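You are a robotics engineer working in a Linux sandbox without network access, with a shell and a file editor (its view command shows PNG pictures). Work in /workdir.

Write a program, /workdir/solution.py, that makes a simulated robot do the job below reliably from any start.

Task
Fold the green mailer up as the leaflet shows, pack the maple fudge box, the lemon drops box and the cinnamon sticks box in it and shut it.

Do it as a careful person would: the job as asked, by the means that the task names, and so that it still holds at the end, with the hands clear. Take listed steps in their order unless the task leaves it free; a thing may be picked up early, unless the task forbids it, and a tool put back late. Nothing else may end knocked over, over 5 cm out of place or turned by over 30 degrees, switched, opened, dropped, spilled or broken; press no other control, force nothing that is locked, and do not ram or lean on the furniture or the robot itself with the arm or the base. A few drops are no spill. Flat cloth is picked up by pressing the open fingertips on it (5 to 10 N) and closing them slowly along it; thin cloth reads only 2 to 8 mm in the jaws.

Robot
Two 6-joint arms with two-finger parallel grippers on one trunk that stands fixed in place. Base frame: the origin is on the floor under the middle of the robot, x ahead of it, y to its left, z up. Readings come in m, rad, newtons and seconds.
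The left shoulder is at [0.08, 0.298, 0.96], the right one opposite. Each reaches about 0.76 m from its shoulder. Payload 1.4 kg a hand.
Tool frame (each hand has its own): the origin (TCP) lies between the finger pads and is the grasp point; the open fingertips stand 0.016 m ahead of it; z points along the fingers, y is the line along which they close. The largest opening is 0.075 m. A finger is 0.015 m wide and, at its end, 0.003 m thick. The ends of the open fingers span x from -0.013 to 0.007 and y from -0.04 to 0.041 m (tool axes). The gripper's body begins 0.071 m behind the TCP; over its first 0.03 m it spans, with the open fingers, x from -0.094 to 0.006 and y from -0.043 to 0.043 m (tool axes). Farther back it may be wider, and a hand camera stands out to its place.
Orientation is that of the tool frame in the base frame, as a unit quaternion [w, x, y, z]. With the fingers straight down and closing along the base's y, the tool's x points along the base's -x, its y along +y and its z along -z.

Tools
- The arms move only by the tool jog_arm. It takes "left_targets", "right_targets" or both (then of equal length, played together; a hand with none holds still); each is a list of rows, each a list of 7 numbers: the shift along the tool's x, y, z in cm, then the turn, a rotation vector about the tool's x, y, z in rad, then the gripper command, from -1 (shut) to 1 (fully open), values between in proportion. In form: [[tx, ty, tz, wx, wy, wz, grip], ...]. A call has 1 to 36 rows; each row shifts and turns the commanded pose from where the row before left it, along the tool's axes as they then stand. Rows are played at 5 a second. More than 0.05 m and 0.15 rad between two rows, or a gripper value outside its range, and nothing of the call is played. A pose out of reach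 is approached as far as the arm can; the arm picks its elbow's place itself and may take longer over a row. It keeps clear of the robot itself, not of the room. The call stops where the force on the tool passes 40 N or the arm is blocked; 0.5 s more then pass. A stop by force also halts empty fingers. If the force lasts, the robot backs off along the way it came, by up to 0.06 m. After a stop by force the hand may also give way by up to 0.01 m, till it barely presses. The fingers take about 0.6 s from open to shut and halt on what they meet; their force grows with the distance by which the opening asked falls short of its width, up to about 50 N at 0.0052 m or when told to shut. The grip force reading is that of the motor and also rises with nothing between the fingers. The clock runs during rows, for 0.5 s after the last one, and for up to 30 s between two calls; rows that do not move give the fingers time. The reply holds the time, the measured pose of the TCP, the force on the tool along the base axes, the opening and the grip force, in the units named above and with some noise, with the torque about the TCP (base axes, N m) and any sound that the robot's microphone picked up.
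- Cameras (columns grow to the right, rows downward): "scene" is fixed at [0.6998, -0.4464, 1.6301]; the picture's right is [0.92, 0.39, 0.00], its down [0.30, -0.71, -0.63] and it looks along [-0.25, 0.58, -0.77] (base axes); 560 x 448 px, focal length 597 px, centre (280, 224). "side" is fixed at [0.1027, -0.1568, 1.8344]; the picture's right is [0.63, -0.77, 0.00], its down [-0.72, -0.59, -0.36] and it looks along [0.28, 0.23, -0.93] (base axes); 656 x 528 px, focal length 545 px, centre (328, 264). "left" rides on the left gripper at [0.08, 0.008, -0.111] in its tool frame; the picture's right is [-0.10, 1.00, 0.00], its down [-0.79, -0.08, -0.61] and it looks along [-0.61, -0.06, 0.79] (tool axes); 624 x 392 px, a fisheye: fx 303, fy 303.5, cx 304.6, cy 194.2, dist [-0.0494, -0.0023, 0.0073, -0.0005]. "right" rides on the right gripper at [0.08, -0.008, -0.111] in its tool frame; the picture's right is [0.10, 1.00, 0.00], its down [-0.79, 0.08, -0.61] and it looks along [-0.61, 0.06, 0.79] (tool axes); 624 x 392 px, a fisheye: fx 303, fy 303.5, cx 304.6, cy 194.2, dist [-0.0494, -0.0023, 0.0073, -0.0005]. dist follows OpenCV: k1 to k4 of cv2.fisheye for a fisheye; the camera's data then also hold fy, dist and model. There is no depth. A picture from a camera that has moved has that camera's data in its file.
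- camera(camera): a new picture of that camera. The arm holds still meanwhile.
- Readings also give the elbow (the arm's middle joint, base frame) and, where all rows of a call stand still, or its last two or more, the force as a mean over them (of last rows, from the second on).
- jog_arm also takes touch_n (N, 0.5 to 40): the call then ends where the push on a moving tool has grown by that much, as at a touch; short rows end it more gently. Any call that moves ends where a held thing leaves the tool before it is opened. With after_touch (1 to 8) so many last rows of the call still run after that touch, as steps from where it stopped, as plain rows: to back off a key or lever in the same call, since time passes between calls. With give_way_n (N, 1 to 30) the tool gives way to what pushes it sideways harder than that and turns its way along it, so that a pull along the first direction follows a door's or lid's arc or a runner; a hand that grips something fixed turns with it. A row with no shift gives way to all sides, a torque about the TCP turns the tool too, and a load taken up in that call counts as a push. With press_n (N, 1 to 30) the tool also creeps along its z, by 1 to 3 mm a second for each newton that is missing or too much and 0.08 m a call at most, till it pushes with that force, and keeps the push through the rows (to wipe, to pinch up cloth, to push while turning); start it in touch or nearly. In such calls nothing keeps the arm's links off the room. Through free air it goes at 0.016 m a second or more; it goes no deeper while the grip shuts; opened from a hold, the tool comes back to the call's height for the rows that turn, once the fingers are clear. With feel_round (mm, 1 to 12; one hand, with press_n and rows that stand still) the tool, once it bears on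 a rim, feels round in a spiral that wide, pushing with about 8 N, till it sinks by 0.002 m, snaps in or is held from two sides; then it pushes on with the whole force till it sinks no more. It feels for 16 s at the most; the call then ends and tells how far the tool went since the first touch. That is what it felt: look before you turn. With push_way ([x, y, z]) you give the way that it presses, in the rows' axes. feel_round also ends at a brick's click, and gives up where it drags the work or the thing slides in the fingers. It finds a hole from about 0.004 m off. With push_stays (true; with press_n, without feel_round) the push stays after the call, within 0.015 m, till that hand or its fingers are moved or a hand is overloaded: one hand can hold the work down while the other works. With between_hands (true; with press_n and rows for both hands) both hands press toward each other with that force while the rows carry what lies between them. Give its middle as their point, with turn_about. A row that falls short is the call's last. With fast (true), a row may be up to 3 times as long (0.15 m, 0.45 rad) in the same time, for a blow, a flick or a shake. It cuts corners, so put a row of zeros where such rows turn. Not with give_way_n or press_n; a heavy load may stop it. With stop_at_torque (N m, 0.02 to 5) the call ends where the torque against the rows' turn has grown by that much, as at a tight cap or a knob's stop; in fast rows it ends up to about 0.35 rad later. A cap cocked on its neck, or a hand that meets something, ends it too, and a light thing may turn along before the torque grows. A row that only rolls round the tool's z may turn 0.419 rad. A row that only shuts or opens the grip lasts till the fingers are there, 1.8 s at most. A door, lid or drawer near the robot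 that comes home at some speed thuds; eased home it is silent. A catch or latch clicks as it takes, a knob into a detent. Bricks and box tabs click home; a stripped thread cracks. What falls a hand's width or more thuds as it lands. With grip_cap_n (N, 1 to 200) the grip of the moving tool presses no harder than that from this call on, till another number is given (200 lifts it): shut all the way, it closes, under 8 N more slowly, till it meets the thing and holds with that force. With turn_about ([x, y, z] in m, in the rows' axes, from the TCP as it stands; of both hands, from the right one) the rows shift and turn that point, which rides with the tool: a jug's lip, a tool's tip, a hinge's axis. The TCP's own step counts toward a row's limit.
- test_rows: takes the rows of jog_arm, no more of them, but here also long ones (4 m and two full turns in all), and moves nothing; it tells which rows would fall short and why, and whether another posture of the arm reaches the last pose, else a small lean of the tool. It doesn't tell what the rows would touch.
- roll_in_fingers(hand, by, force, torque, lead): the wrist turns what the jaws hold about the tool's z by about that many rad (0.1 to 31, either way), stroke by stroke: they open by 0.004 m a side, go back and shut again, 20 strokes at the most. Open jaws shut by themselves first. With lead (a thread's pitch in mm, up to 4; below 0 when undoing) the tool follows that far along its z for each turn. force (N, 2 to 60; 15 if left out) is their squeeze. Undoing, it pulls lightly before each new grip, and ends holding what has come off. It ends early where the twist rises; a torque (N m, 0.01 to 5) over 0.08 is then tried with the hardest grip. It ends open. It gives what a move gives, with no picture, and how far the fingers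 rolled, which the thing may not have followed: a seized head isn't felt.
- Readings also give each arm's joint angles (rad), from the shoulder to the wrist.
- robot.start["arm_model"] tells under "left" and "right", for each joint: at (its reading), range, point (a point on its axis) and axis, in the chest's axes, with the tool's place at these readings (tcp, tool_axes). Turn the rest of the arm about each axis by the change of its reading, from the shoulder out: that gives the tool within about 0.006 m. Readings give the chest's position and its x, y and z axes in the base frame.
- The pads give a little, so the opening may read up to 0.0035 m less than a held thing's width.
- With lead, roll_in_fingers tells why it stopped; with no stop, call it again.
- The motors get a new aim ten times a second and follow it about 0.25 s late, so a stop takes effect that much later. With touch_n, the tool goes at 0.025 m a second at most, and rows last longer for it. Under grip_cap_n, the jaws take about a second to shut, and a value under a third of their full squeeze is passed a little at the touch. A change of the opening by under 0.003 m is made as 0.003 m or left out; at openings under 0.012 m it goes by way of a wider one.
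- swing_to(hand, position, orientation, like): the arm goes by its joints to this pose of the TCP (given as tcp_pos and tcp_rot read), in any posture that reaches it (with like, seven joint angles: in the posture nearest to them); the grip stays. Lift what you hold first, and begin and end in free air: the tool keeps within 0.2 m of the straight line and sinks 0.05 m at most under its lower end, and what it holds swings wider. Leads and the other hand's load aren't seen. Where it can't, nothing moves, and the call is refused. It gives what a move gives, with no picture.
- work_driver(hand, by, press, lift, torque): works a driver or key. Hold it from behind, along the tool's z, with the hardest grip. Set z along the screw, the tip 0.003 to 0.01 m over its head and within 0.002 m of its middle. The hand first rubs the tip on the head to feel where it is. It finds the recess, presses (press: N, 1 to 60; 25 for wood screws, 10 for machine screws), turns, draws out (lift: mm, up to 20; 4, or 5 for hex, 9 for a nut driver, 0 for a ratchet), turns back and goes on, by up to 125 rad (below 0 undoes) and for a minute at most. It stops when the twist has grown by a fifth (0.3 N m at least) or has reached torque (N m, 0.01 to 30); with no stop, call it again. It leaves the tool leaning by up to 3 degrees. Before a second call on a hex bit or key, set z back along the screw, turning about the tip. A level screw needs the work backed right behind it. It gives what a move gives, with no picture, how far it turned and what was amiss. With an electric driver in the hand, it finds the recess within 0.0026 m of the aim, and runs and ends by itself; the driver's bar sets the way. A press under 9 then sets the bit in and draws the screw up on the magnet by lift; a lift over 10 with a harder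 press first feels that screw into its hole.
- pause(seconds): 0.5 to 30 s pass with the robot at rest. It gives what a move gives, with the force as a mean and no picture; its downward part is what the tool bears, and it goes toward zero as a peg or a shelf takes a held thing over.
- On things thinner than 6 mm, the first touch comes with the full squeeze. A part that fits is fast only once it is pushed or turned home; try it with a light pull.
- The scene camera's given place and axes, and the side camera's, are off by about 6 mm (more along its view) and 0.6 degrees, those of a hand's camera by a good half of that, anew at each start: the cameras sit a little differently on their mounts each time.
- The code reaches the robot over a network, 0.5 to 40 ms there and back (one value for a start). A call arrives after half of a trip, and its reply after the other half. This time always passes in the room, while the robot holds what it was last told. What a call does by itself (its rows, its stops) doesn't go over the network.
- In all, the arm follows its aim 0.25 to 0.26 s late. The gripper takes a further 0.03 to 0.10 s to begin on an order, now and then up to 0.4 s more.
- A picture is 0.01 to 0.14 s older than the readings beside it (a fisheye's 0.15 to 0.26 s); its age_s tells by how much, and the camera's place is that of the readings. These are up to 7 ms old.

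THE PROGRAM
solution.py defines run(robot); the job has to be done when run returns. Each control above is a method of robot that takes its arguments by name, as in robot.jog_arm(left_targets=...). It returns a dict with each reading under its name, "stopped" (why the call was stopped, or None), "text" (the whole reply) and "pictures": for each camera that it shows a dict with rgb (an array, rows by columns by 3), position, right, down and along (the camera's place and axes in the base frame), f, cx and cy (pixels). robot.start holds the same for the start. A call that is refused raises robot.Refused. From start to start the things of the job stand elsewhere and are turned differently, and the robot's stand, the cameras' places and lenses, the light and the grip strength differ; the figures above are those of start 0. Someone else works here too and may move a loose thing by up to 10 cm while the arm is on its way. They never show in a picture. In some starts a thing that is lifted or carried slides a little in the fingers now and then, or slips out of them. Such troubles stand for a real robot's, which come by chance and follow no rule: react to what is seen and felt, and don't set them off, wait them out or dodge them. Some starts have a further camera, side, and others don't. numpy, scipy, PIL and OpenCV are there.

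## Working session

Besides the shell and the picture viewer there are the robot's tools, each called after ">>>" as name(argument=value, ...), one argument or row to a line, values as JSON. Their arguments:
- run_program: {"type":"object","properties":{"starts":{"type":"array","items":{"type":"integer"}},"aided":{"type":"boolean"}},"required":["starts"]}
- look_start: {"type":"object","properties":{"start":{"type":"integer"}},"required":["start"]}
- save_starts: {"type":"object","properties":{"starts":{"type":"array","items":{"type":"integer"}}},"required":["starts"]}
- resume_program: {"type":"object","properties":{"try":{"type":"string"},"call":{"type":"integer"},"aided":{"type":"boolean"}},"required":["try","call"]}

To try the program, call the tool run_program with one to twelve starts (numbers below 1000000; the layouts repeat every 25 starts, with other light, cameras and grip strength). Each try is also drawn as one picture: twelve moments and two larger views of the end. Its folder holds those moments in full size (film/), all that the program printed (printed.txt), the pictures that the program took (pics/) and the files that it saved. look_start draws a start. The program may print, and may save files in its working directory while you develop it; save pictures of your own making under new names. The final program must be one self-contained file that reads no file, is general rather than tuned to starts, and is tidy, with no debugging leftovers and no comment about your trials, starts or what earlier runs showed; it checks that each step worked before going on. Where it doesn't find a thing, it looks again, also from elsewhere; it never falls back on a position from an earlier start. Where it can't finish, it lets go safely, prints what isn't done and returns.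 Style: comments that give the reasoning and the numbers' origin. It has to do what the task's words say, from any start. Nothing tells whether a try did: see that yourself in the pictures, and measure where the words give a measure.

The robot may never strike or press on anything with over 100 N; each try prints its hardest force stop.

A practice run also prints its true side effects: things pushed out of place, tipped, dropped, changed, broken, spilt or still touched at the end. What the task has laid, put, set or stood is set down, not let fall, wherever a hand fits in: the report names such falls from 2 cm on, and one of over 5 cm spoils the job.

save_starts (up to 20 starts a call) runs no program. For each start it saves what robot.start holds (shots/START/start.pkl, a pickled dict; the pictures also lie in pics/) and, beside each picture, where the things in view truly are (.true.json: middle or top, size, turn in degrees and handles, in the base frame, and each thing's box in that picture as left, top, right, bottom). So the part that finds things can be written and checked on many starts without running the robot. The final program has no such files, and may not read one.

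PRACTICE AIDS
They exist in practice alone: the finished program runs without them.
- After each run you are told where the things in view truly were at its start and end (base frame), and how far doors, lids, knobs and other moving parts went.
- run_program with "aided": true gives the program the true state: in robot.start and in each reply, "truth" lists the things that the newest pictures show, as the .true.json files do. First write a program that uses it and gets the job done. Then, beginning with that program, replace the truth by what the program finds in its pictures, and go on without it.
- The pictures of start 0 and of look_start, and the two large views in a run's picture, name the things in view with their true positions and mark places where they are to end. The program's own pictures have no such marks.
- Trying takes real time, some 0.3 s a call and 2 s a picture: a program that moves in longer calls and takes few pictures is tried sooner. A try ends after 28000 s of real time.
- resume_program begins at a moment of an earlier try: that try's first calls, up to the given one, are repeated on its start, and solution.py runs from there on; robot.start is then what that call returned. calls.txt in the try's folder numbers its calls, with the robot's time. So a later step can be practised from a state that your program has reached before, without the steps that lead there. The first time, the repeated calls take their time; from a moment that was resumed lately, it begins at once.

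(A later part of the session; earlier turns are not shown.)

```bash
cd /workdir && cat src/k_folds.py
```

```text
# --------------------------------------------------- the folds, in their order
class Fold:
    """The work on one crease: its strokes, how they are played, the angles that they leave and the least that will do."""

    def __init__(self, name, least, act, jobs, result, holds=None, hands=HANDS, locks=False, easing=0):
        self.name, self.least, self.act, self.jobs = name, least, act, jobs
        self.result, self.holds, self.hands, self.locks = result, holds, hands, locks
        self.easing = easing    # degrees less will do with each try: pictures tell an angle no better than that

    def done(self, mailer, tries):
        return mailer.angle(self.name) >= self.least - self.easing * tries


def strip_holds(m):
    return hold_jobs(m, -1) + hold_jobs(m, 1)


def strip_pinch(side):
    strip = [f'{part} {side}' for part in ('inner', 'top', 'outer')]
    return Fold(strip[0], 12, 'pinch', lambda m: pinch_jobs(m, strip[0], [(SIDES[side] * 171.5, 0)], (*strip, 'table')), {strip[0]: 22})


def both_ears(wall, angle):
    return {f'{wall} ear {side}': angle for side in SIDES}


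def ear_folds(side, holds, hand):
    return [Fold(name, 78, 'push', lambda m, name=name: ear_jobs(m, name, 152), {name: 87}, holds, [hand])
            for name in (f'back ear {side}', f'front ear {side}')]


def strip_fold(side, holds, hand):
    result = {f'outer {side}': 90, f'top {side}': 79, f'inner {side}': 101, f'front ear {side}': 90, f'back ear {side}': 90, 'front': 89, 'back': 89}
    return Fold(f'outer {side}', 85, 'roll_strip', lambda m: strip_jobs(m, side), result, holds, [hand], locks=True)


def wing_fold(side, hand):
    """Under 92 degrees, a wing comes down on top of the side wall."""
    return Fold('wing ' + side, 92, 'push', lambda m: wing_jobs(m, side, 158), {'wing ' + side: 98}, handle_jobs, [hand])


BESIDE_FRONT = ('front ear L', 'front ear R', 'outer L', 'outer R', 'floor', 'front', 'table')
BESIDE_BACK = ('back ear L', 'back ear R', 'wing L', 'wing R', 'outer L', 'outer R', 'back', 'table')
# A wall is first raised by an ear: there, both fingertips find an edge.
FRONT = [Fold('front', 12, 'pinch_ear', lambda m: pinch_jobs(m, 'front', [(-105, -55), (105, -55)], BESIDE_FRONT), {'front': 20}),
         Fold('front', 55, 'raise_front', lambda m: pinch_jobs(m, 'front', [(x, -57.5) for x in (-70, -30, 30, 70)], BESIDE_FRONT, True), {'front': 73}),
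         strip_pinch('R')]
# The strips' ends are pinched up early, while nothing stands in the hand's way; the right one then also
# clears the boxes' board. Where a wall is folded nearly flat, its ears meet the side strips and are bent back.
WALLS = [strip_pinch('L'),
         Fold('back', 12, 'pinch_ear', lambda m: pinch_jobs(m, 'back', [(-108, 55), (108, 55)], BESIDE_BACK), {'back': 19}),
         Fold('back', 50, 'swing', lambda m: back_jobs(m, 128), {'back': 66, 'lid': 0}, strip_holds),
         Fold('back', 84, 'swing_over', lambda m: lid_jobs(m, 154), {'back': 91, 'lid': -31, **both_ears('back', -39)}, strip_holds, ['left']),
         Fold('front', 84, 'push_over', lambda m: front_jobs(m, 155), {'front': 93, **both_ears('front', -37)}, strip_holds, ['left']),
         *ear_folds('L', strip_holds, 'left'),
         *(Fold(wall, 86, 'nudge', lambda m, wall=wall: nudge_jobs(m, wall), {wall: 91}, strip_holds, ['left'], easing=1.5) for wall in ('back', 'front')),
         strip_fold('L', strip_holds, 'left')]
RIGHT_SIDE = [*ear_folds('R', side_wall_jobs, 'right'), strip_fold('R', side_wall_jobs, 'right')]
# The tuck flap is only half folded: its spring is what holds the lid shut.
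LID = [Fold('tuck', 55, 'swing', lambda m: tuck_jobs(m, 118), {'tuck': 69, 'lid': -38}, handle_jobs),
       wing_fold('L', 'left'), wing_fold('R', 'right'),
       Fold('lid', 85, 'shut', shut_jobs, {'lid': 91, 'tuck': 90, 'wing L': 95, 'wing R': 95})]


# ---------------------------------------------------------- where to work
GRAZE = 0.006    # the room's blocks are this much larger than the things, so a way may cut into them that far


class Ways:
    """The mailer's cheapest ways to all places of a grid round it; the closer a way passes anything, the more it costs."""

    def __init__(self, room, mailer, handles, turning, tilted):
        half = np.array([26, 26, 30 * turning])
        self.cells = np.indices(2 * half + 1).reshape(3, -1).T - half
        self.places, self.start = mailer.place + self.cells * [0.01, 0.01, 4 * DEG], len(self.cells) // 2
        middles, (gap, level) = self.places[:, :2], np.full((2, len(self.cells)), -9.0)
        reach = cdist(middles, [base[:2] for base in BASE.values()]).min(1)
        near = (reach < 0.5) & (middles[:, 0] > 0.19) & (np.linalg.norm(middles - room.cleared[:2], axis=1) < 0.26)
        near &= np.abs(self.places[:, 2] + np.pi / 3) < max(1.3, abs(mailer.yaw + np.pi / 3) + 0.01)    # the lid stays on the far side
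        near |= np.abs(self.cells[:, :2]).max(1) < 11 * (not near[self.start])    # someone may have pushed it out of these bounds
        for part in np.array_split(np.flatnonzero(near), 20):
            level[part] = room.fits(mailer, self.places[part])
            gap[part] = room.fits(mailer, self.places[part], True) if tilted else level[part]
        if handles:    # close to the trunk, no hand has room at a wall; that hardly depends on y
            row, held = near & (self.cells[:, 1] == 0) & (middles[:, 0] < 0.36), np.ones(len(gap), bool)
            held[row] = np.max([job.rank(Room(room.heed), hand, self.places[row]).max(1) for job in handles for hand in HANDS], 0) > -1
            gap[~held.reshape(2 * half + 1).all(1, keepdims=True).repeat(2 * half[1] + 1, 1).ravel()] = -9
        free = gap > min(-GRAZE, gap[self.start] - 0.002)
        nodes, toll = np.flatnonzero(free), 1 + (np.maximum(0.024 - gap, 0) / 0.005) ** 2    # pictures place things within some 0.01 m
        steps = np.array(list(itertools.product((-1, 0, 1), repeat=3)))
        cells = self.cells[nodes, None] + steps
        a, b = np.repeat(nodes, len(steps)), np.ravel_multi_index((cells + half).reshape(-1, 3).T, 2 * half + 1, mode='clip')
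        length = 0.01 * np.linalg.norm(self.cells[a] - self.cells[b], axis=1)
        graph = csr_matrix(((length * (toll[a] + toll[b]) / 2)[free[b]], (a[free[b]], b[free[b]])), (len(gap),) * 2)
        self.cost, self.before = dijkstra(graph, indices=self.start, return_predecessors=True)
        self.restful = np.isfinite(self.cost) & (level > min(0.004, level[self.start] - 0.001))

    def ends(self, strides):
        """Some of the places at which the mailer may stand, and what it costs to go there, as metres of spare room."""
        ends = np.flatnonzero(self.restful & np.all(self.cells % strides == 0, 1))
        return self.places[ends], 0.01 * self.cost[ends] + 0.002 * (ends != self.start)

    def to(self, place):
        nodes = [np.abs(self.places - place).sum(1).argmin()]
        while nodes[-1] != self.start:
            nodes.append(self.before[nodes[-1]])
        way = self.places[nodes[::-1]]
        for _ in range(3):    # rounds off the grid's corners
            way[1:-1] += (way[:-2] + way[2:] - 2 * way[1:-1]) / 4
        return way


def top_rank(room, jobs, hand, places):
    return np.max([job.rank(room, hand, places, care=0.6).max(1, initial=-1) for job in jobs], 0)


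def folding_places(room, mailer, ways, folds):
    """Places at which all these folds can be made, each with its cost, the roomiest first."""
    places, cost = ways.ends(2 if ways.cells[:, 2].any() else 1)
    if mailer.flat():    # the walls are folded with the lid away from the robot, so it had better turn that way at once
        cost += 0.01 * np.abs(places[:, 2] + np.pi / 2)
    shape, tasks = mailer.placed(), []
    for fold in folds:
        tasks.append((fold.jobs(shape), fold.holds and fold.holds(shape), fold.hands))
        shape = shape.bent(fold.result)
    for jobs, _, hands in sorted(tasks, key=lambda task: sum(job.spare.size * len(job.steps) for job in task[0])):
        score = np.max([top_rank(room, jobs, hand, places) for hand in hands], 0)
        places, cost = (a[score > -1] for a in (places, cost - score))
    for k in np.argsort(cost)[:40]:
        if all(best_pair(room, jobs, holds, places[k], hands)[1] for jobs, holds, hands in tasks if holds):
            yield cost[k], places[k]


def packing_places(room, mailer, ways, boxes):
    """Places at which the boxes still outside can be packed, with as few as can be put down on the way."""
    places, cost = ways.ends([4, 4, 5])
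    transfers = [Transfer(mailer, box, level) for level, box in enumerate(boxes) if not box.packed]
    found = []
    for place, price in zip(places[np.argsort(cost)], np.sort(cost)):
        if len(found) > 5 and price > min(total for total, _ in found):
            break
        for transfer in transfers[::-1]:
            price += transfer.price(room, mailer.placed(place))
            if price > 1:
                break
        else:
            found.append((price, place))
    for price, place in sorted(found, key=lambda pair: pair[0]):
        if all(transfer.plan(room, mailer.placed(place)) for transfer in transfers):
            yield price, place


def in_one_hand(room, jobs, way, stops=True):
    """Grips that follow a way one after the other, each as far as it can and the mailer may be let go."""
    ranks, legs, at = [(job, hand, job.rank(room, hand, way)) for job in jobs for hand in HANDS], [], 0
    counts = np.arange(1, len(way) + 1) * stops
    while at < len(way) - 1:
        end, score, k, job, hand = max(((counts[at:][worst > -1].max(initial=0), worst[worst > -1].min(initial=1), k, job, hand) for job, hand, rank in ranks
                                        for k, worst in enumerate(np.minimum.accumulate(rank[at:]).T)), key=lambda found: found[:2])
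        if end < at + 2:
            return None
        legs.append(([Stroke(job, hand, k, score, way[at])], way[at + 1:end]))
        at = end - 1
    return legs


def in_both_hands(room, jobs, way):
    """Card that one hand presses on the table does not turn along with it; two hands far apart do turn it."""
    def best(job, hand, part, rest=None):
        rank = job.rank(room, hand, part[::-2], rest).min(0)
        return Stroke(job, hand, rank.argmax(), rank.max(), part[0])
    if np.ptp(way[:, 2]) < DEG:
        return in_one_hand(room, jobs, way)
    for count in sorted({len(way), min(len(way), 12), min(len(way), 6)})[::-1]:
        part, pairs = way[:count], []
        for first in (best(job, 'right', part) for job in jobs):
            if first.score > -1:
                rest = first.bulk(part[::3])
                for job in jobs:
                    lever = np.linalg.norm(job.steps[-1].point - first.steps[-1].point)
                    if lever > 0.18 and (second := best(job, 'left', part, rest)).score > -1:
                        pairs.append((min(first.score, second.score) + 0.01 * lever, [first, second]))
        if pairs:
            later = in_both_hands(room, jobs, way[count - 1:])
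            return None if later is None else [(max(pairs, key=lambda pair: pair[0])[1], part[1:]), *later]
    return None


def plan_slide(room, mailer, search, things, pressed):
    """The legs of the mailer's way to the best place that a search offers: the grips of each, the places that it passes, and whether it is tilted.

    Turning the blank with both hands, or tilting it, has to gain some room to be worth the trouble."""
    def offers(handles, turning, tilted, trouble):
        jobs = [job for job in handles(mailer.placed()) if len(job.kept)]
        ways = Ways(room, mailer, [] if pressed else jobs, turning, tilted)
        for cost, place in itertools.islice(search(room, mailer, ways, things), 12):
            yield cost + trouble, ways.to(place), jobs, tilted
    kinds = [(drag_jobs, False, False, 0), (drag_jobs, True, False, 0.008)] if pressed else [(handle_jobs, True, False, 0)]
    if not pressed and mailer.angle('back') < 30:
        kinds.append((front_wall_jobs, True, True, 0.01))
    for _, way, jobs, tilted in heapq.merge(*(offers(*kind) for kind in kinds), key=lambda offer: offer[0]):
        if len(way) == 1:
            return []
        stops = (room.fits(mailer, way) > 0) | (not tilted) | (np.arange(len(way)) == len(way) - 1)
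        legs = jobs and (in_both_hands(room, jobs, way) if pressed else in_one_hand(room, jobs, way, stops))
        if legs:
            return [(strokes, part, tilted and room.fits(mailer, part).min() < ROOMY) for strokes, part in legs]
    return None
```

```bash
cd /workdir && cat src/e_plan.py
```

```text
# ---------------------------------------------------------------- planning
# The trunk's plate, the two arm mounts and the mast: test_rows refuses poses within about
# 0.02 m of these boxes. The plate itself, as the pictures show it, is thicker; flat card fits under it.
TRUNK = [((-0.1, -0.42, 0.81), (0.148, 0.42, 0.85)), ((0.01, 0.255, 0.85), (0.105, 0.345, 1.0)),
         ((0.01, -0.345, 0.85), (0.105, -0.255, 1.0)), ((-0.1, -0.05, 0.85), (0.04, 0.05, 1.8))]
PLATE = (-0.1, -0.44, 0.788), (0.152, 0.44, 0.862)
ROOMY = 0.012    # more spare room than this is no better
TILT = 0.14    # rad; carried by its front wall with the right side up by this, the blank clears the boxes on their board


def finger_gap(local, opening):
    """Distance from points in tool axes to the nearer finger, below zero inside it."""
    depth = TIP - local[..., 2]
    out = np.abs(local[..., 1]) - opening / 2
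    thick, back = (np.interp(depth, FIN[:, 0] / 1000, FIN[:, k] / 1000) for k in (1, 2))
    return np.max([-depth, depth - 0.085, local[..., 0] - 0.006, 0.72 * (back - local[..., 0]), -out, 0.95 * (out - thick)], 0)


def hand_room(p, R, opening, mailer, touch=()):
    """Spare room (m) between tool poses and the mailer or the table; what is meant to be touched counts as roomy."""
    centres, tips = p[:, None] + HAND_BALLS[:, :3] @ np.swapaxes(R, -1, -2), finger_points(p, R, opening)
    spare = [(centres[..., 2] - HAND_BALLS[:, 3]).min(-1) - TABLE - 0.004,
             tips[..., 2].min(-1) - TABLE + 0.014 * ('table' in touch)]
    rail = p[:, None] + RAIL_POINTS @ np.swapaxes(R, -1, -2)
    spare.append(rail[..., 2].min(-1) - TABLE - 0.002)
    if mailer is not None:
        spare += [(mailer.gap(centres, PANELS) - HAND_BALLS[:, 3]).min(-1) - 0.002, mailer.gap(rail, PANELS).min(-1)]
        rims = mailer.rims()
        rims = rims[np.all((rims > rail.min((0, 1)) - 0.02) & (rims < rail.max((0, 1)) + 0.02), 1)]
        spare.append(box_gap((rims - p[:, None]) @ R, *RAIL).min(-1, initial=1))
        for names, grace in (([n for n in PANELS if n not in touch], 0), ([n for n in PANELS if n in touch], 0.014)):
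            if names:
                rims = mailer.rims(names)
                rims = rims[np.all((rims > tips.min((0, 1)) - 0.02) & (rims < tips.max((0, 1)) + 0.02), 1)]
                spare.append(mailer.gap(tips, names).min(-1) + grace)
                spare.append(finger_gap((rims - p[:, None]) @ R, opening).min(-1, initial=1) + grace)
    return np.min(spare, 0)


class Room:
    """Everything but the mailer that an arm has to keep clear of."""

    def __init__(self, heed=lambda: None):
        self.heed = heed    # called now and then during long searches
        self.blocks = {}    # things on the table: origin, axes, low corner, high corner
        self.edges = []    # of the table: a point, and the way onto the table
        self.cleared = None    # where the flat blank lay at first: nothing else stands there

    def set_edges(self, edges):
        """Beside the table, there may be things that are somewhat higher than its top."""
        self.edges = edges
        for side, (point, way) in zip(SIDES, edges[1:]):
            self.blocks[side] = point - 0.025 * way, np.c_[way, np.cross(Z, way), Z], np.array([-0.5, -1, -0.5]), np.array([0, 1, 0.065])

    def with_mailer(self, mailer):
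        """The room with the folded-up tray and each panel of its lid as further blocks, as wide as a far-reaching hand strays."""
        room = copy.copy(self)
        room.blocks = {**self.blocks, 'tray': (mailer.origin, mailer.axes, -TRAY * [1, 1, 0], TRAY)}
        for name in SUBTREE['lid']:
            (R, t), corners = mailer.frames[name], PANELS[name].corners
            room.blocks[name] = t, R, corners.min(0) - 0.013, corners.max(0) + 0.013
        return room

    def without(self, name):
        room = copy.copy(self)
        room.blocks = {key: block for key, block in self.blocks.items() if key != name}
        return room

    def free_spots(self, box):
        """Places on the table where a box can be put aside, the nearest to it first."""
        grid = np.array(list(itertools.product(np.arange(-0.21, 0.22, 0.03), np.arange(-0.12, 0.28, 0.03), [0])))
        spots = np.array([[x, y, yaw * DEG] for x, y, _ in to_room(self.cleared, grid) for yaw in range(-90, 90, 30)])
        points = to_room(spots[:, None], box.points + TABLE * Z)
        spots = spots[(self.gap(points).min(1) > 0.03) & (self.inland(points).min(1) > 0.02)]
        return spots[np.argsort(np.linalg.norm(spots[:, :2] - box.place[:2], axis=1), kind='stable')]

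    def gap(self, points, guard=0.0, steep=1.0):
        self.heed()
        gaps = [box_gap(points, low, high) - guard for low, high in TRUNK] + [box_gap(points, *PLATE, steep=steep)]
        gaps += [box_gap(points, low, high, origin, axes, steep) for origin, axes, low, high in self.blocks.values()]
        return np.min(gaps, 0)

    def least_gap(self, places, points, steep=1.0):
        """The least gap of some points of the mailer at each place; a tenth of them tell where all are needed."""
        gap = self.gap(to_room(places[:, None], points[::10]), 0, steep).min(-1, initial=1)
        near = (gap > -0.02) & (gap < 0.06)
        gap[near] = self.gap(to_room(places[near, None], points), 0, steep).min(-1, initial=1)
        return gap

    def inland(self, points):
        """How far points lie from the table's edges."""
        return np.min([(points - point) @ way for point, way in self.edges] + [np.ones(points.shape[:-1])], 0)

    def fits(self, mailer, places, tilted=False):
        """The mailer's gap to everything else at each place, or less where its floor is near the table's edge.

        Heights count fourfold: card that slides a little too low over a thing sweeps it along all the way."""
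        rims = mailer.placed().rims()[::2]
        rims[:, 2] += tilted * np.maximum(0, (rims - [-0.2, -0.057, 0]) @ [TILT, -TILT / 2, 0])    # the left strip and the lid still drag
        return np.minimum(self.least_gap(places, rims, 4), 0.008 + self.inland(to_room(places[:, None], PANELS['floor'].corners)).min(-1))

    def clearance(self, hand, q, opening, rest=None, mailer=None, place=np.zeros(3), guard=0.018, table=TABLE):
        """Spare room (m) of each joint vector. The mailer counts for the links only: hand_room has the hand."""
        p, R, _, _ = forward(hand, q)
        centres, radii = arm_balls(hand, q)
        tips = hand_corners(p, R, opening)
        points, size = np.concatenate([centres, tips], -2), np.r_[radii + 0.004, np.zeros(tips.shape[-2])]
        gap = self.gap(points, guard) - size
        gap[..., len(radii) - 2:len(radii)] = 1    # the upper arm stands on its mount
        spare = [0.12 * (joint_room(q) - 0.03), (centres[..., 2] - radii).min(-1) - table - 0.004, gap.min(-1)]
        if rest is not None:
            gaps = cdist(points.reshape(-1, 3), rest[0]) - rest[1]
            spare.append((gaps.min(-1).reshape(gap.shape) - size).min(-1) - 0.018)
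        if mailer is not None:
            links = slice(len(HAND_BALLS), None)
            local = (centres[:, links] - (place * [1, 1, 0])[..., None, :]) @ axes_of(place)
            spare.append((mailer.gap(local, PANELS) - radii[links]).min(-1) - 0.006)
        return np.min(spare, 0)


def arm_bulk(hand, q, opening):
    """An arm as an obstacle for the other one."""
    centres, radii = arm_balls(hand, q)
    p, R, _, _ = forward(hand, q)
    fins = np.array([[x, s * (opening * 500 + y), z] for s in (1, -1)
                     for x, y, z in ((-2, 2, 8), (-6, 4, -10), (-8, 6, -30), (-30, 6, -30), (-8, 10, -55), (-45, 10, -55), (-80, 10, -60))])
    return np.vstack([centres, p + fins @ R.T / 1000]), np.r_[radii, [0.008, 0.012, 0.015, 0.015, 0.018, 0.018, 0.018] * 2]


def apart(a, b):
    """The gap between two sets of balls."""
    return (cdist(a[0], b[0]) - a[1][:, None] - b[1]).min()


def spread(along, most, rolls=24, step=10):
    """Tool orientations whose fingers point within so many degrees of a direction."""
    first = tool_axes(along, np.cross(along, [0.6, 0.48, 0.64]))
    out = []
    for lean in np.arange(0, most + 1, step) * DEG:
        for way in np.linspace(0, 2 * np.pi, max(1, round(2 * np.pi * np.sin(lean) / (step * DEG))), endpoint=False):
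            out.append(first @ turn(lean * np.array([np.cos(way), np.sin(way), 0])))
    spins = np.array([turn(2 * np.pi * k / rolls * Z) for k in range(rolls)])
    return (np.array(out)[:, None] @ spins).reshape(-1, 3, 3)


def family(close, leans, tilts, along=-Z):
    """Orientations that close along a direction, either way round: leant about it, then tilted toward it."""
    side = unit(np.cross(close, along))
    return np.array([turn(side * tilt * DEG) @ turn(close * lean * DEG) @ tool_axes(along, way * close)
                     for way in (1, -1) for lean in leans for tilt in tilts])


def axes_of(place):
    c, s = np.cos(place[..., 2, None]), np.sin(place[..., 2, None])
    return np.stack([c * X + s * Y, c * Y - s * X, Z + 0 * c], -1)


def to_room(place, p, R=None):
    """From the frame of something that stands at x, y and yaw to the base frame."""
    place = np.asarray(place, float)
    axes = axes_of(place)
    p = (axes @ p[..., None])[..., 0] + place * [1, 1, 0]
    return p if R is None else (p, axes @ R)


class Step:
    """One waypoint of a stroke: where a point of the tool is to be, for an orientation yet to be chosen.

    A tool point's y counts in half openings, so that it rides on a finger. With against, the
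    fingers stand back from the point as far as their shape needs to just touch that panel.
    """

    def __init__(self, point, opening, mailer, touch=(), against=None, swing=np.eye(3),
                 force=0 * Z, torque=0 * Z, shut=False, back=0.0, aside=0 * Z):
        self.point, self.opening, self.mailer, self.touch, self.against = point, opening, mailer, touch, against
        self.swing, self.force, self.torque, self.shut, self.back, self.aside = swing, force, torque, shut, back, aside

    def but(self, **changes):
        return Step(**{**vars(self), **changes})

    def pose(self, R, tip):
        R = self.swing @ R
        p = self.point - (R @ (tip * [1, self.opening / 2, 1])[..., None])[..., 0]
        if self.against is None:
            return p - self.back * R[..., 2] + self.aside, R
        panel, axes, origin = self.against
        away = unit(np.maximum(-axes[:, 2], [-1, -1, 0]) + 1e-6 * axes @ panel.way)
        walls, limits = np.vstack([panel.normals, -Z]), np.r_[panel.limits, CARD / 2]
        rate, shift = walls @ (away @ axes) + 1e-9, 0
        for side in (1, -1) if self.opening < 0.005 else (tip[..., 1, None, None],):
            points = p[..., None, :] + (FINGER_EDGES + self.opening / 2 * Y) * (X + side * Y + Z) @ np.swapaxes(R, -1, -2)
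            ends = (limits - (points - origin) @ axes @ walls.T) / rate
            leave, enter = ends[..., rate > 0].min(-1), ends[..., rate < 0].max(-1, initial=-1)
            shift = np.maximum(shift, np.where(enter < leave, leave, 0).max(-1))
        return p + shift[..., None] * away - self.back * R[..., 2] + self.aside, R


class Job:
    """A stroke in the mailer's own frame, with those hand orientations that fit the mailer's shape."""

    def __init__(self, steps, options, tips, cost=0, tip_first=()):
        tips, cost = np.broadcast_to(tips, (len(options), 3)), cost + np.zeros(len(options))
        for step in tip_first:    # here the fingertip itself should push, not the finger's side
            p, R = step.pose(options, tips)
            cost = cost + 0.5 * np.linalg.norm(p + (R @ (tips * [1, step.opening / 2, 1])[..., None])[..., 0] - step.point, axis=1)
        alive, spare = np.flatnonzero(cost < 0.012), np.full(len(options), ROOMY)
        for step in steps[::-1]:
            if len(alive):
                spare[alive] = np.minimum(spare[alive], hand_room(*step.pose(options[alive], tips[alive]), step.opening, step.mailer, step.touch))
                alive = alive[spare[alive] > -0.003]
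        alive = alive[spare[alive] > min(0, spare[alive].max(initial=-1) - 0.002)]    # if none is clear of the card, it may be grazed
        self.kept, self.offered = alive, len(options)
        self.steps, self.options, self.tips, self.cost, self.spare = steps, options[alive], tips[alive], cost[alive], spare[alive]
        self.poses = [step.pose(self.options, self.tips) for step in steps]

    def swept(self):
        """Points 0.008 m apart on the way of the card's moving edges."""
        states = [step.mailer.state for step in self.steps if step.mailer]
        way = [state for a, b in zip(states, states[1:]) for state in np.linspace(a, b, 2 + int(np.abs(b - a).max() / 0.08))]
        rims = np.array([Mailer(state).rims() for state in way] or [np.zeros((0, 3))])
        points = rims[:, np.linalg.norm(rims - rims[0], axis=2).max(0) > 0.01].reshape(-1, 3)
        return points[np.unique(np.round(points / 0.008), axis=0, return_index=True)[1]]

    def rank(self, room, hand, places, rest=None, care=0.0):
        """For each place of the mailer and each orientation: the spare room less the cost, or -1 where it does not fit.

        With care, the arm's room counts for more than that of the fingers, which is the same at all places."""
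        shape = places.shape[:-1] + self.spare.shape
        at, k = (index.ravel() for index in np.indices((places.size // 3, len(self.spare))))
        places, spare, score = places.reshape(-1, 3)[at], np.full(len(k), ROOMY), np.full(len(k), -1.0)
        alive = np.arange(len(k))
        for thorough, (step, (p, R)) in itertools.product((False, True), list(zip(self.steps, self.poses))):
            if len(alive):
                q = inverse(hand, *to_room(places[alive], p[k[alive]], R[k[alive]]))
                left = 0.12 * (joint_room(q) - 0.03)
                if thorough:
                    left = room.clearance(hand, q, step.opening, rest, step.mailer, places[alive], 0.02)
                if thorough and step.force.any():    # a push is asked for as a pose beyond the true one, and the trunk's guard goes by that
                    aim = np.clip(q + step.force[2] * jacobian(hand, q)[:, 2] / STIFFNESS, Q_LOW + 0.2, Q_HIGH - 0.2)
                    left = np.minimum(left, Room().clearance(hand, aim, step.opening, guard=0.02, table=0))
                if step.force.any():    # fingers press only where the table is
                    for side in (-0.5, 0.5):
                        tip = step.point + side * step.opening * R[k[alive], :, 1] * (self.tips[k[alive], 1:2] == 0)
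                        left = np.minimum(left, room.inland(to_room(places[alive], tip)) - 0.008)
                spare[alive] = np.minimum(spare[alive], left)
                alive = alive[spare[alive] > 0]
        _, first, same = np.unique(at[alive], return_index=True, return_inverse=True)
        spare[alive] = np.minimum(spare[alive], room.least_gap(places[alive[first]], self.swept)[same] - 0.004)
        alive = alive[spare[alive] > 0]
        score[alive] = np.minimum(spare[alive], self.spare[k[alive]]) - self.cost[k[alive]] - care * (ROOMY - spare[alive])
        return score.reshape(shape)


def offered_ranks(job, room, hand, places):
    """A job's ranks in the order of the orientations that it was offered."""
    score = np.full(places.shape[:-1] + (job.offered,), -1.0)
    score[..., job.kept] = job.rank(room, hand, places)
    return score


class Stroke:
    """A job, with the hand and the orientation chosen for it."""

    def __init__(self, job, hand, k, score, place):
        self.job, self.hand, self.score, self.place = job, hand, score, place
        self.steps, self.R, self.tip = job.steps, job.options[k], job.tips[k]
        self.shift = np.zeros(3)    # corrects for where the arm was found to be
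        self.press = PINCH_PRESS    # the most that a pinch may press with

    def pose(self, step):
        return to_room(self.place, *step.pose(self.R, self.tip))

    def joints(self, step):
        return inverse(self.hand, *self.pose(step))

    def bulk(self, places=None):
        """What the other arm has to keep clear of meanwhile, also where the stroke takes the mailer along."""
        card = to_room(self.place, self.job.swept[::5])
        parts = [arm_bulk(self.hand, inverse(self.hand, *to_room(place, *step.pose(self.R, self.tip))), step.opening)
                 for place in ([self.place] if places is None else places) for step in self.steps] + [(card, np.full(len(card), -0.012))]
        return np.vstack([centres for centres, _ in parts]), np.concatenate([radii for _, radii in parts])


def best_strokes(room, jobs, hand, place, rest=None, count=1):
    found = []
    for job in jobs:
        score = job.rank(room, hand, place, rest)
        found += [Stroke(job, hand, k, score[k], place) for k in np.argsort(-score)[:count] if score[k] > -1]
    return sorted(found, key=lambda stroke: -stroke.score)[:count]


def best_pair(room, jobs, holds, place, hands=HANDS, tries=4):
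    """The best stroke for a working hand and, if holds are given, for the hand that holds the mailer meanwhile."""
    best = (-1, None, None)
    for hand in hands:
        for work in best_strokes(room, jobs, hand, place, None, tries if holds else 1):
            if work.score <= best[0]:
                break
            for hold in best_strokes(room, holds, other(hand), place, work.bulk()) if holds else [None]:
                score = min(work.score, hold.score if hold else 1)
                if score > best[0]:
                    best = score, work, hold
    return best


PARK = {'left': np.array([0.9, -0.25, 1.65, 1.3, 0, 0]), 'right': np.array([-0.9, -0.25, 1.65, 1.3, 0, 0])}


def route(room, hand, start, goal, opening, mailer, rest, load=None):
    """A way between two postures through free air, as joint vectors; by other postures where the straight one is blocked."""
    def leg(a, b, step=0.05):
        n = max(1, int(np.ceil(np.abs((b - a) * [1.2, 1.2, 1, 0.8, 0.8, 0.6]).max() / step)))
        return a + (b - a) * np.arange(1, n + 1)[:, None] / n

    def spare(q):
        p, R, _, _ = forward(hand, q)
        gaps = [room.clearance(hand, q, opening, rest, mailer), hand_room(p, R, opening, mailer)]
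        if load is not None:
            points = p[:, None] + load @ np.swapaxes(R, -1, -2)
            gaps += [gap.min(-1) - 0.005 for gap in (room.gap(points), mailer.gap(points, PANELS), points[..., 2] - TABLE)]
        return np.min(gaps, 0)
    ends = spare(np.array([start, goal]))

    def clear(a, b):
        q = leg(a, b, 0.03)
        # near its two ends a way may be as tight as they are
        need = np.minimum(0.018, np.min([e - 0.003 + 0.04 * np.abs(q - x).max(1) for e, x in zip(ends, (start, goal))], 0))
        return np.all(spare(q[::5]) > need[::5]) and np.all(spare(q) > need)
    if clear(start, goal):
        return leg(start, goal, 0.075)
    rng = np.random.default_rng(0)
    trees = [{(): start}, {(): goal}]
    for k in range(1500):
        grow, meet = trees[k % 2], trees[1 - k % 2]
        base = start + (goal - start) * rng.uniform(-0.1, 1.1)
        lift = np.array([0, -1, -0.1, 0.5, 0, 0]) * rng.uniform(0, 0.9)
        q = np.clip(base + lift + rng.normal(0, min(0.5, 0.12 + k / 500), 6), Q_LOW + 0.2, Q_HIGH - 0.2)
        key = min(grow, key=lambda n: np.abs(grow[n] - q).sum())
        q = grow[key] + (q - grow[key]) * min(1, rng.uniform(0.3, 1.5) / np.abs(q - grow[key]).max())
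        if not clear(grow[key], q):
            continue
        key += (k,)
        grow[key] = q
        near = min(meet, key=lambda n: np.abs(meet[n] - q).sum())
        if clear(q, meet[near]):
            way = [grow[key[:i]] for i in range(len(key) + 1)] + [meet[near[:i]] for i in range(len(near), -1, -1)]
            way, short = way[::-1] if k % 2 else way, [start]
            while len(way) > 1:
                way = way[next(i for i in range(len(way) - 1, 0, -1) if i == 1 or clear(way[0], way[i])):]
                short.append(way[0])
            return np.vstack([leg(a, b, 0.075) for a, b in zip(short, short[1:])])
    raise Failed(f'no free way for the {hand} arm')
```

```bash
cd /workdir && cat src/m_hands.py
```

```text
# --------------------------------------------------------------- handiwork
class Hands(Watcher):
    """How each kind of stroke is played."""

    def grab(self, stroke, force=None):
        """Takes hold of the mailer: by a wall, or by pressing flat card on the table."""
        *before, down = stroke.steps
        self.take(stroke)
        if down.shut:
            self.settle(stroke, before[0].but(point=0.75 * before[0].point + 0.25 * down.point), 0.003)
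            self.follow(stroke, before[1:], 0.015)
            self.settle(stroke, before[1])
            self.follow(stroke, [down.but(force=0 * Z)], least=6, grip_cap_n=30)
            most = min(6, most_press(stroke.hand, stroke.joints(down)))
        else:
            self.follow(stroke, [down.but(force=0 * Z, point=down.point + 0.012 * Z)])
            self.settle(stroke, down.but(force=0 * Z, point=down.point + 0.012 * Z), 0.003)
            self.follow(stroke, [down.but(force=0 * Z, point=down.point - 0.002 * Z)])
            q = stroke.joints(down)
            most = min(24, 1.4 * most_press(stroke.hand, q), 2.6 / wrist_lever(stroke.hand, q))    # over 2.6 N m, the wrist counts as blocked
            self.eyes.flatten(down.point)
        self.holder = stroke
        for share in (1, 0.7):
            stroke.shift = -self.miss(stroke, down)
            if self.follow(stroke, [down.but(force=-share * (most if force is None else force) * Z)], least=4):
                break
        self.note('hold', stroke, down)
        if self.arms[stroke.hand].width > WALL + 0.004 if down.shut else abs(self.miss(stroke, down)[2]) > 0.01:
            self.release()
            raise Failed('the hand has not got hold of the mailer')

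    def release(self):
        if self.holder:
            stroke, self.holder = self.holder, None
            *before, down = stroke.steps
            if down.shut:
                self.leave_wall(stroke, down)
            else:
                self.follow(stroke, [down.but(force=0 * Z), *before], least=2)
                self.eyes.unflatten()

    def leave_wall(self, stroke, at):
        arm = self.arms[stroke.hand]
        arm.trim, stroke.shift = np.zeros(6), -self.miss(stroke, at)
        self.follow(stroke, [at.but(force=0 * Z, against=None)], least=2)
        p, R = arm.wanted
        self.move(stroke.hand, p, R, 0.032, least=4)
        self.move(stroke.hand, p + (TABLE + 0.125 - p[2]) * Z, step=0.02)

    def drag(self, grips, places):
        """Takes hands that hold something, each by a step of its stroke, along the places that it is to pass."""
        def go(places):
            paths = {stroke.hand: [] for stroke in grips}
            for stroke, step in grips.items():
                at, heading = to_room(stroke.place, step.point) - self.miss(stroke, step), 0 * Z
                for stroke.place in places:
                    ahead = (to_room(stroke.place, step.point) - at) * [1, 1, 0]
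                    at, heading = at + ahead, ahead / max(np.linalg.norm(ahead), 0.004) if ahead.any() else heading
                    # unless the table's friction is made up for, it tips the soft wrist, and the fingers dig in
                    friction = -TABLE_FRICTION * step.force[2] * heading @ axes_of(stroke.place)
                    paths[stroke.hand] += self.path(stroke, [step.but(force=step.force + friction)], 1)[-1:]
            return self.play(paths)
        went = go([*places, places[-1]])
        for _ in range(5):    # the joints' friction holds the arms back, too
            misses = {stroke: self.miss(stroke, step) * [1, 1, 0] for stroke, step in grips.items()}
            for stroke, step in grips.items():    #D
                self.note('slid', stroke, step)    #D
            if not went or max(map(np.linalg.norm, misses.values())) < 0.004:
                break
            for stroke, miss in misses.items():
                stroke.shift = np.clip(stroke.shift + 0.6 * miss, -0.025, 0.025)
            went = go([places[-1]] * 2)

    def slide(self, strokes, places, tilted):
        """Moves the mailer over the table, by a wall or under the pressing fingertips of one hand or both."""
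        grips = {}
        for hand in set(HANDS) - {stroke.hand for stroke in strokes}:
            self.park(hand)
        try:
            for stroke in strokes:
                down = stroke.steps[-1]
                self.grab(stroke, 0 if down.shut else DRAG_PRESS)
                grips[stroke] = down.but(force=0 * Z, point=down.point + 0.002 * Z) if down.shut else down.but(force=-DRAG_PRESS * Z)
            (self.carry if tilted else self.drag)(grips, places)
            self.eyes.moved_to(places[-1] - np.mean([self.miss(*pair) for pair in grips.items()], 0) * [1, 1, 0])
        finally:
            for stroke in grips:
                self.holder, stroke.shift = stroke, -self.miss(stroke, stroke.steps[-1])
                self.release()

    def carry(self, grips, places):
        """Drags the blank by its front wall with its right side up, and sets it down again."""
        (stroke, low), = grips.items()
        stroke.shift = np.zeros(3)
        high = low.but(point=low.point + TILT * (low.point[0] + 0.27) * Z, swing=turn(-TILT * Y) @ low.swing)
        self.settle(stroke, high, 0.003)
        self.note('lifted', stroke, high)
        self.drag({stroke: high}, places)
        self.track(stroke, [low, low], 0.008)
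        self.note('lowered', stroke, low)

    def pinch_edge(self, stroke):
        """Sets one fingertip on the crease and shuts the other on the panel's edge."""
        wide = self.rolled(stroke, 0, FULL_OPEN, 0)
        hover = wide.but(point=wide.point + 0.008 * Z)
        self.take(stroke)
        self.settle(stroke, hover)
        self.aim(stroke)
        self.settle(stroke, hover)
        for _ in range(4):    # friction leads the tip astray on its way down, but alike each time
            self.follow(stroke, [hover, wide.but(point=wide.point - 0.003 * Z)], 0.003)
            self.note('touch', stroke, wide)
            astray = self.miss(stroke, wide) * [1, 1, 0]
            if np.linalg.norm(astray) < 0.002:
                break
            stroke.shift = stroke.shift + 0.7 * astray
        stroke.shift = -self.miss(stroke, wide)
        pushes = ((0, PINCH_PRESS, -0.9), (8, PINCH_PRESS, 0.1), (18, 14, 0.1), (28, 10, 0.1), (PINCH_ROLL, 10, 0.1))
        while stroke.press > 10 and not self.allowed(stroke, [self.rolled(stroke, a, 0.07, *push) for a, *push in pushes]):
            stroke.press -= 2
        print('press', stroke.press)    #D
        # a torque sets the outer tip on the table for certain, which tells what level is; a smaller one keeps it there
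        self.follow(stroke, [self.rolled(stroke, 0, FULL_OPEN, PINCH_PRESS, -0.9)] * 2, least=2)
        hinge, axes = unit(turn_of(stroke.steps[2].swing)), axes_of(stroke.place)
        felt = turn_of(axes.T @ self.arms[stroke.hand].pose()[1] @ stroke.R.T) @ hinge
        print('felt', round(felt / DEG, 1))    #D
        stroke.R = turn(np.clip(felt, -0.07, 0.07) * hinge) @ stroke.R
        stroke.shift = -self.miss(stroke, wide)
        pressed = self.rolled(stroke, 0, FULL_OPEN, PINCH_PRESS, -0.3)
        self.follow(stroke, [pressed], least=2)
        self.follow(stroke, [pressed.but(shut=True)], least=7, grip_cap_n=9)

    def rolled(self, stroke, angle, opening, force, torque=0.0, shut=False):
        """The pinch step with the hand rolled about the crease."""
        hinge = unit(turn_of(stroke.steps[2].swing))
        return stroke.steps[1].but(opening=opening, swing=turn(angle * DEG * hinge), force=-min(force, stroke.press) * Z, torque=torque * hinge, shut=shut)

    def roll(self, stroke, press, squeeze, least):
        """Rolls the pinched panel up, slowly at first, and holds it there while its crease sets."""
        arm = self.arms[stroke.hand]
        self.note('shut', stroke, self.rolled(stroke, 0, arm.width, 0))
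        stroke.shift = -self.miss(stroke, self.rolled(stroke, 0, arm.width, 0))
        arc = [self.rolled(stroke, a, arm.width, np.interp(a, [8, 28], [press, 10]), 0.1, True)
               for a in np.arange(2, PINCH_ROLL + 1, 2)]
        for part, cap in ((arc[:4], 9), (arc[4:8], squeeze), (arc[8:16], squeeze), (arc[16:], squeeze), (arc[-1:] * 20, squeeze)):
            self.follow(stroke, part, grip_cap_n=cap)
            self.note('rolled', stroke, part[-1])
            if arm.width < least:
                stroke.shift = -self.miss(stroke, part[-1])
                opened = part[-1].but(force=0 * Z, torque=0 * Z, shut=False, opening=0.04)
                self.follow(stroke, [opened, opened.but(point=opened.point + 0.04 * Z)], 0.015, 3, grip_cap_n=200)
                raise Failed('the edge has slipped out of the pinch')

    def pinch(self, stroke, squeeze=9):
        self.pinch_edge(stroke)
        self.roll(stroke, PINCH_PRESS, squeeze, 0.045)
        self.follow(stroke, [self.rolled(stroke, PINCH_ROLL, FULL_OPEN, 0)], least=3, grip_cap_n=200)
        self.follow(stroke, stroke.steps[-1:])

    def pinch_ear(self, stroke):
        self.pinch(stroke, 18)    # the ear has to lift its wall, and the back one the whole lid

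    def raise_front(self, stroke):
        """Pinches and rolls until the wall stands so steep that the shutting jaws slide it up and take it by its faces; then folds it over."""
        arm, (*_, over, away) = self.arms[stroke.hand], stroke.steps
        self.pinch_edge(stroke)
        for _ in range(4):
            self.roll(stroke, 14, 9, CARD / 2)
            width = arm.width
            slope = np.arccos(min(1, width / 0.069)) / DEG    # of the panel in the jaws
            back, wide = kept(slope + PINCH_ROLL) - slope, min(FULL_OPEN, width + 0.008)
            self.follow(stroke, [self.rolled(stroke, a, width, 10, shut=True) for a in np.linspace(PINCH_ROLL, back, 6)])
            self.follow(stroke, [self.rolled(stroke, back, wide, 10), self.rolled(stroke, 0, wide, 10, 0.1)], least=3)
            goal = arm.width
            while 0 < goal and arm.width < goal + 0.004:
                goal = max(0.0, arm.width - 0.012)
                self.follow(stroke, [self.rolled(stroke, 0, o, 12, 0.1) for o in (arm.width / 2 + goal / 2, goal, goal)])
            if arm.width < CARD / 2:
                break
            if arm.width < 0.008:
                upright, *arc = (self.rolled(stroke, a, CARD, 8, shut=True).but(point=over.point) for a in np.linspace(0, OVER_ROLL, 5))
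                self.note('faces', stroke, upright)
                stroke.shift = -self.miss(stroke, upright)
                self.follow(stroke, arc, least=2)
                self.wait(4)
                self.note('over', stroke, over)
                self.follow(stroke, [*arc[-2::-1], upright])
                break
        self.follow(stroke, [away.but(back=0, opening=max(away.opening, min(FULL_OPEN, arm.width + 0.01)))], least=4, grip_cap_n=200)
        self.follow(stroke, [away.but(opening=arm.opening)], 0.02)

    def bear(self, stroke, arc, most):
        """Follows an arc under load and holds its end for as long as a crease takes to set."""
        arm = self.arms[stroke.hand]
        free = arm.trim
        self.advance(stroke, arc, most)
        for k in range(8):
            self.track(stroke, arc[-1:], most=most)
            self.wait(0.5)
            if k >= 3 and np.linalg.norm(self.miss(stroke, arc[-1])) < 0.004:
                break
        self.note(f'peak{k}', stroke, arc[-1])
        self.wait(2)
        arm.trim = free

    def push(self, stroke, most=1.5):
        _, start, *arc, ease, rest, end, away = stroke.steps
        self.take(stroke)
        self.settle(stroke, start, 0.003)
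        self.bear(stroke, arc, most)
        self.follow(stroke, [ease, rest, end])
        self.follow(stroke, [away], 0.02)

    def swing(self, stroke, most=1.0):
        _, start, grip, *arc, ease, rest, opened, away = stroke.steps
        self.take(stroke)
        self.settle(stroke, start, 0.003)
        self.follow(stroke, [grip], least=5, grip_cap_n=200)
        self.note('grip', stroke, grip)
        self.bear(stroke, arc, most)
        self.follow(stroke, [ease, rest])
        self.follow(stroke, [opened, away], least=4)

    def push_over(self, stroke):
        self.push(stroke, 2.5)    # near flat, a wall takes about 0.9 N m

    def swing_over(self, stroke):
        self.swing(stroke, 2.5)

    def nudge(self, stroke):
        _, start, *arc, end, away = stroke.steps
        self.take(stroke)
        self.settle(stroke, start, 0.003)
        self.advance(stroke, arc + arc[-1:] * 2)    # each repeat makes up for more of the joints' friction
        self.note('nudged', stroke, arc[-1])
        self.follow(stroke, [end, away], 0.012)

    def roll_strip(self, stroke):
        """Rolls a side strip up over the ears and presses it home."""
        _, down, start, *arc, _ = stroke.steps
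        arm, goal = self.arms[stroke.hand], self.clicks + 2
        self.take(stroke)
        self.follow(stroke, [start])
        if down.force.any():    # the gap under the strip is narrow, so the height is taken from the table itself
            self.follow(stroke, [down], least=4)
            stroke.shift = (finger_points(*arm.pose(), arm.width)[:, 2].min() - TABLE) * Z
            print('table', stroke.shift[2].round(4))    #D
        self.settle(stroke, start)
        held = self.arms[self.holder.hand].pose()[0]
        for part, seconds in ((arc[:3], 0.5), (arc[3:7], 3), (arc[7:10], 0.5), (arc[10:], 0.5)):
            stroke.shift[:2] = (self.arms[self.holder.hand].pose()[0] - held)[:2]    # the holding arm gives way, and the mailer with it
            self.advance(stroke, part, grip_cap_n=40)
            self.wait(seconds)
        shut, tries = arc[-1].but(shut=True), 3
        for k in range(8):    # the inner wall's edge may catch on the floor; each squeeze of the rising jaws gets it further
            self.follow(stroke, [shut], least=6, grip_cap_n=40)
            self.note('shut', stroke, shut)
            if WALL - 0.004 < arm.width < WALL + 0.002:
                self.latch(stroke, shut, goal)
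                tries -= 1
            if self.clicks >= goal or not tries or arm.width < WALL - 0.004:
                break
            arm.trim = np.zeros(6)
            self.follow(stroke, [arc[-3].but(point=arc[-3].point - min(0.008 + 0.003 * k, 0.017) * Z)], least=5)
            self.track(stroke, arc[-2:], 0.008, grip_cap_n=40)
        self.leave_wall(stroke, shut)
        if self.clicks < goal and tries:
            raise Failed('the inner wall has not gone home')

    def latch(self, stroke, shut, goal):
        """Sliding down the wall in a light grip, the inner finger drags the two tabs into their slots; each clicks."""
        self.follow(stroke, [shut.but(shut=False, opening=WALL + 0.006)], least=3)
        self.follow(stroke, [shut], least=7, grip_cap_n=14)
        for depth in np.arange(0.006, 0.028, 0.003):
            if self.clicks >= goal or not self.track(stroke, [shut.but(point=shut.point - depth * Z, force=-4 * Z)], most=2):
                break
        self.note(f'down{depth*1000:.0f} clicks {self.clicks-goal+2} g {self.reply[stroke.hand+"_grip_force"]}', stroke, shut)

    def shut(self, stroke):
        _, start, *arc, away = stroke.steps
        arm = self.arms[stroke.hand]
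        self.take(stroke)
        self.settle(stroke, start, 0.003)
        free = arm.trim
        self.advance(stroke, arc[:-12], lag=0.02)
        for step in [*arc[-12:], arc[-1], arc[-1]]:    # once the tuck is folded, backing out would pull the lid open
            went = self.track(stroke, [step], 0.008)
            self.note('arc', stroke, step)
            if not went:
                break
        self.wait(4)
        self.note('pressed', stroke, arc[-1])
        arm.trim = free
        self.follow(stroke, [away])

    def draw_box(self, stroke, shifts, box):
        above, down = stroke.steps
        light = down.but(force=0 * Z)
        self.begin(stroke)
        self.aim_at(box, stroke)
        self.settle(stroke, light.but(point=down.point + 0.012 * Z), 0.003)
        self.follow(stroke, [light.but(point=down.point - 0.002 * Z), down], least=3)
        self.drag({stroke: down}, stroke.place + shifts)
        stroke.shift = -self.miss(stroke, down)
        self.follow(stroke, [light, above], least=2)
        self.put(box, stroke.place)

    def lift_box(self, stroke, box):
        above, low = stroke.steps
        arm = self.arms[stroke.hand]
        self.begin(stroke)
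        self.aim_at(box, stroke)
        self.settle(stroke, low.but(point=low.point + 0.02 * Z))
        touching, trim = low.but(point=low.point - (GRIP_HEIGHT + 0.003) * Z, force=-2 * Z), arm.trim
        self.follow(stroke, [touching], 0.004)
        self.note('touch', stroke, low)
        stroke.shift = (finger_points(*arm.pose(), arm.width)[:, 2].min() - box.bottom) * Z
        print('    height', round(stroke.shift[2] * 1000))    #D
        if stroke.shift[2] > 0.7 * BOX_HEIGHT:
            self.follow(stroke, [above], 0.012)
            raise Failed('a finger has come down on it')
        if not self.settle(stroke, low, 0.003):    # far out, the shoulder's friction leaves the height open by 0.01 m; the board does not
            arm.trim, stroke.shift, low = trim, np.zeros(3), touching
            self.follow(stroke, [low], 0.004, 2)
        self.follow(stroke, [low.but(shut=True)], least=6, grip_cap_n=20)
        self.note('shut', stroke, low)
        held = abs(arm.width - box.width) < 0.006
        self.follow(stroke, [low.but(shut=held)] * (1 if held else 3) + [above.but(shut=held)], 0.012)
        self.holds(arm, box)
        arm.carried = box.points @ stroke.R + stroke.tip
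        del self.room.blocks[box.name]

    def holds(self, arm, box):
        if abs(arm.width - box.width) > 0.006:
            raise Failed('it is not in the jaws')

    def unload(self, stroke, box):
        """After trouble, a box that is still in the jaws goes back to where this stroke took it."""
        arm = self.arms[stroke.hand]
        if arm.carried is None:
            return
        try:
            self.holds(arm, box)
            stroke.shift = np.zeros(3)
            self.set_box(stroke, box)
        except Failed as trouble:
            print(f'While putting the {box.name} box back: {trouble}.')
            box.place = np.r_[arm.pose()[0][:2], box.place[2]]
            if abs(arm.width - box.width) < 0.006:
                self.lower_load(stroke.hand)
            arm.carried = None

    def set_box(self, stroke, box):
        arm, free = self.arms[stroke.hand], stroke.steps
        *above, low = stroke.steps = [step.but(shut=True) for step in free]
        self.begin(stroke)
        if low.mailer:
            self.aim(stroke)
        self.settle(stroke, above[0])
        self.holds(arm, box)
        self.track(stroke, [*above[1:], low.but(point=low.point + 0.006 * Z)], 0.01, 3)
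        self.follow(stroke, [low.but(point=low.point - 0.004 * Z, force=-2 * Z)], 0.004, 3)
        self.note('down', stroke, low)
        stroke.shift, arm.trim, arm.carried = -self.miss(stroke, low), np.zeros(6), None
        self.follow(stroke, [low], least=2)
        self.follow(stroke, [free[-1]], least=4)
        self.follow(stroke, free[-2::-1], 0.012)
        self.put(box, np.r_[to_room(stroke.place, low.point)[:2], stroke.place[2]])

    def lower_load(self, hand):
        """Sets a box that is still in the jaws down on whatever lies under it."""
        arm = self.arms[hand]
        if arm.carried is not None:
            p, R = arm.pose()
            self.move(hand, p + (TABLE - (p + arm.carried @ R.T)[:, 2].min()) * Z, R, step=0.005, touch_n=6)
            self.move(hand, opening=FULL_OPEN, least=4)
            self.move(hand, p + 0.02 * Z, R, step=0.01)
            arm.carried = None
```

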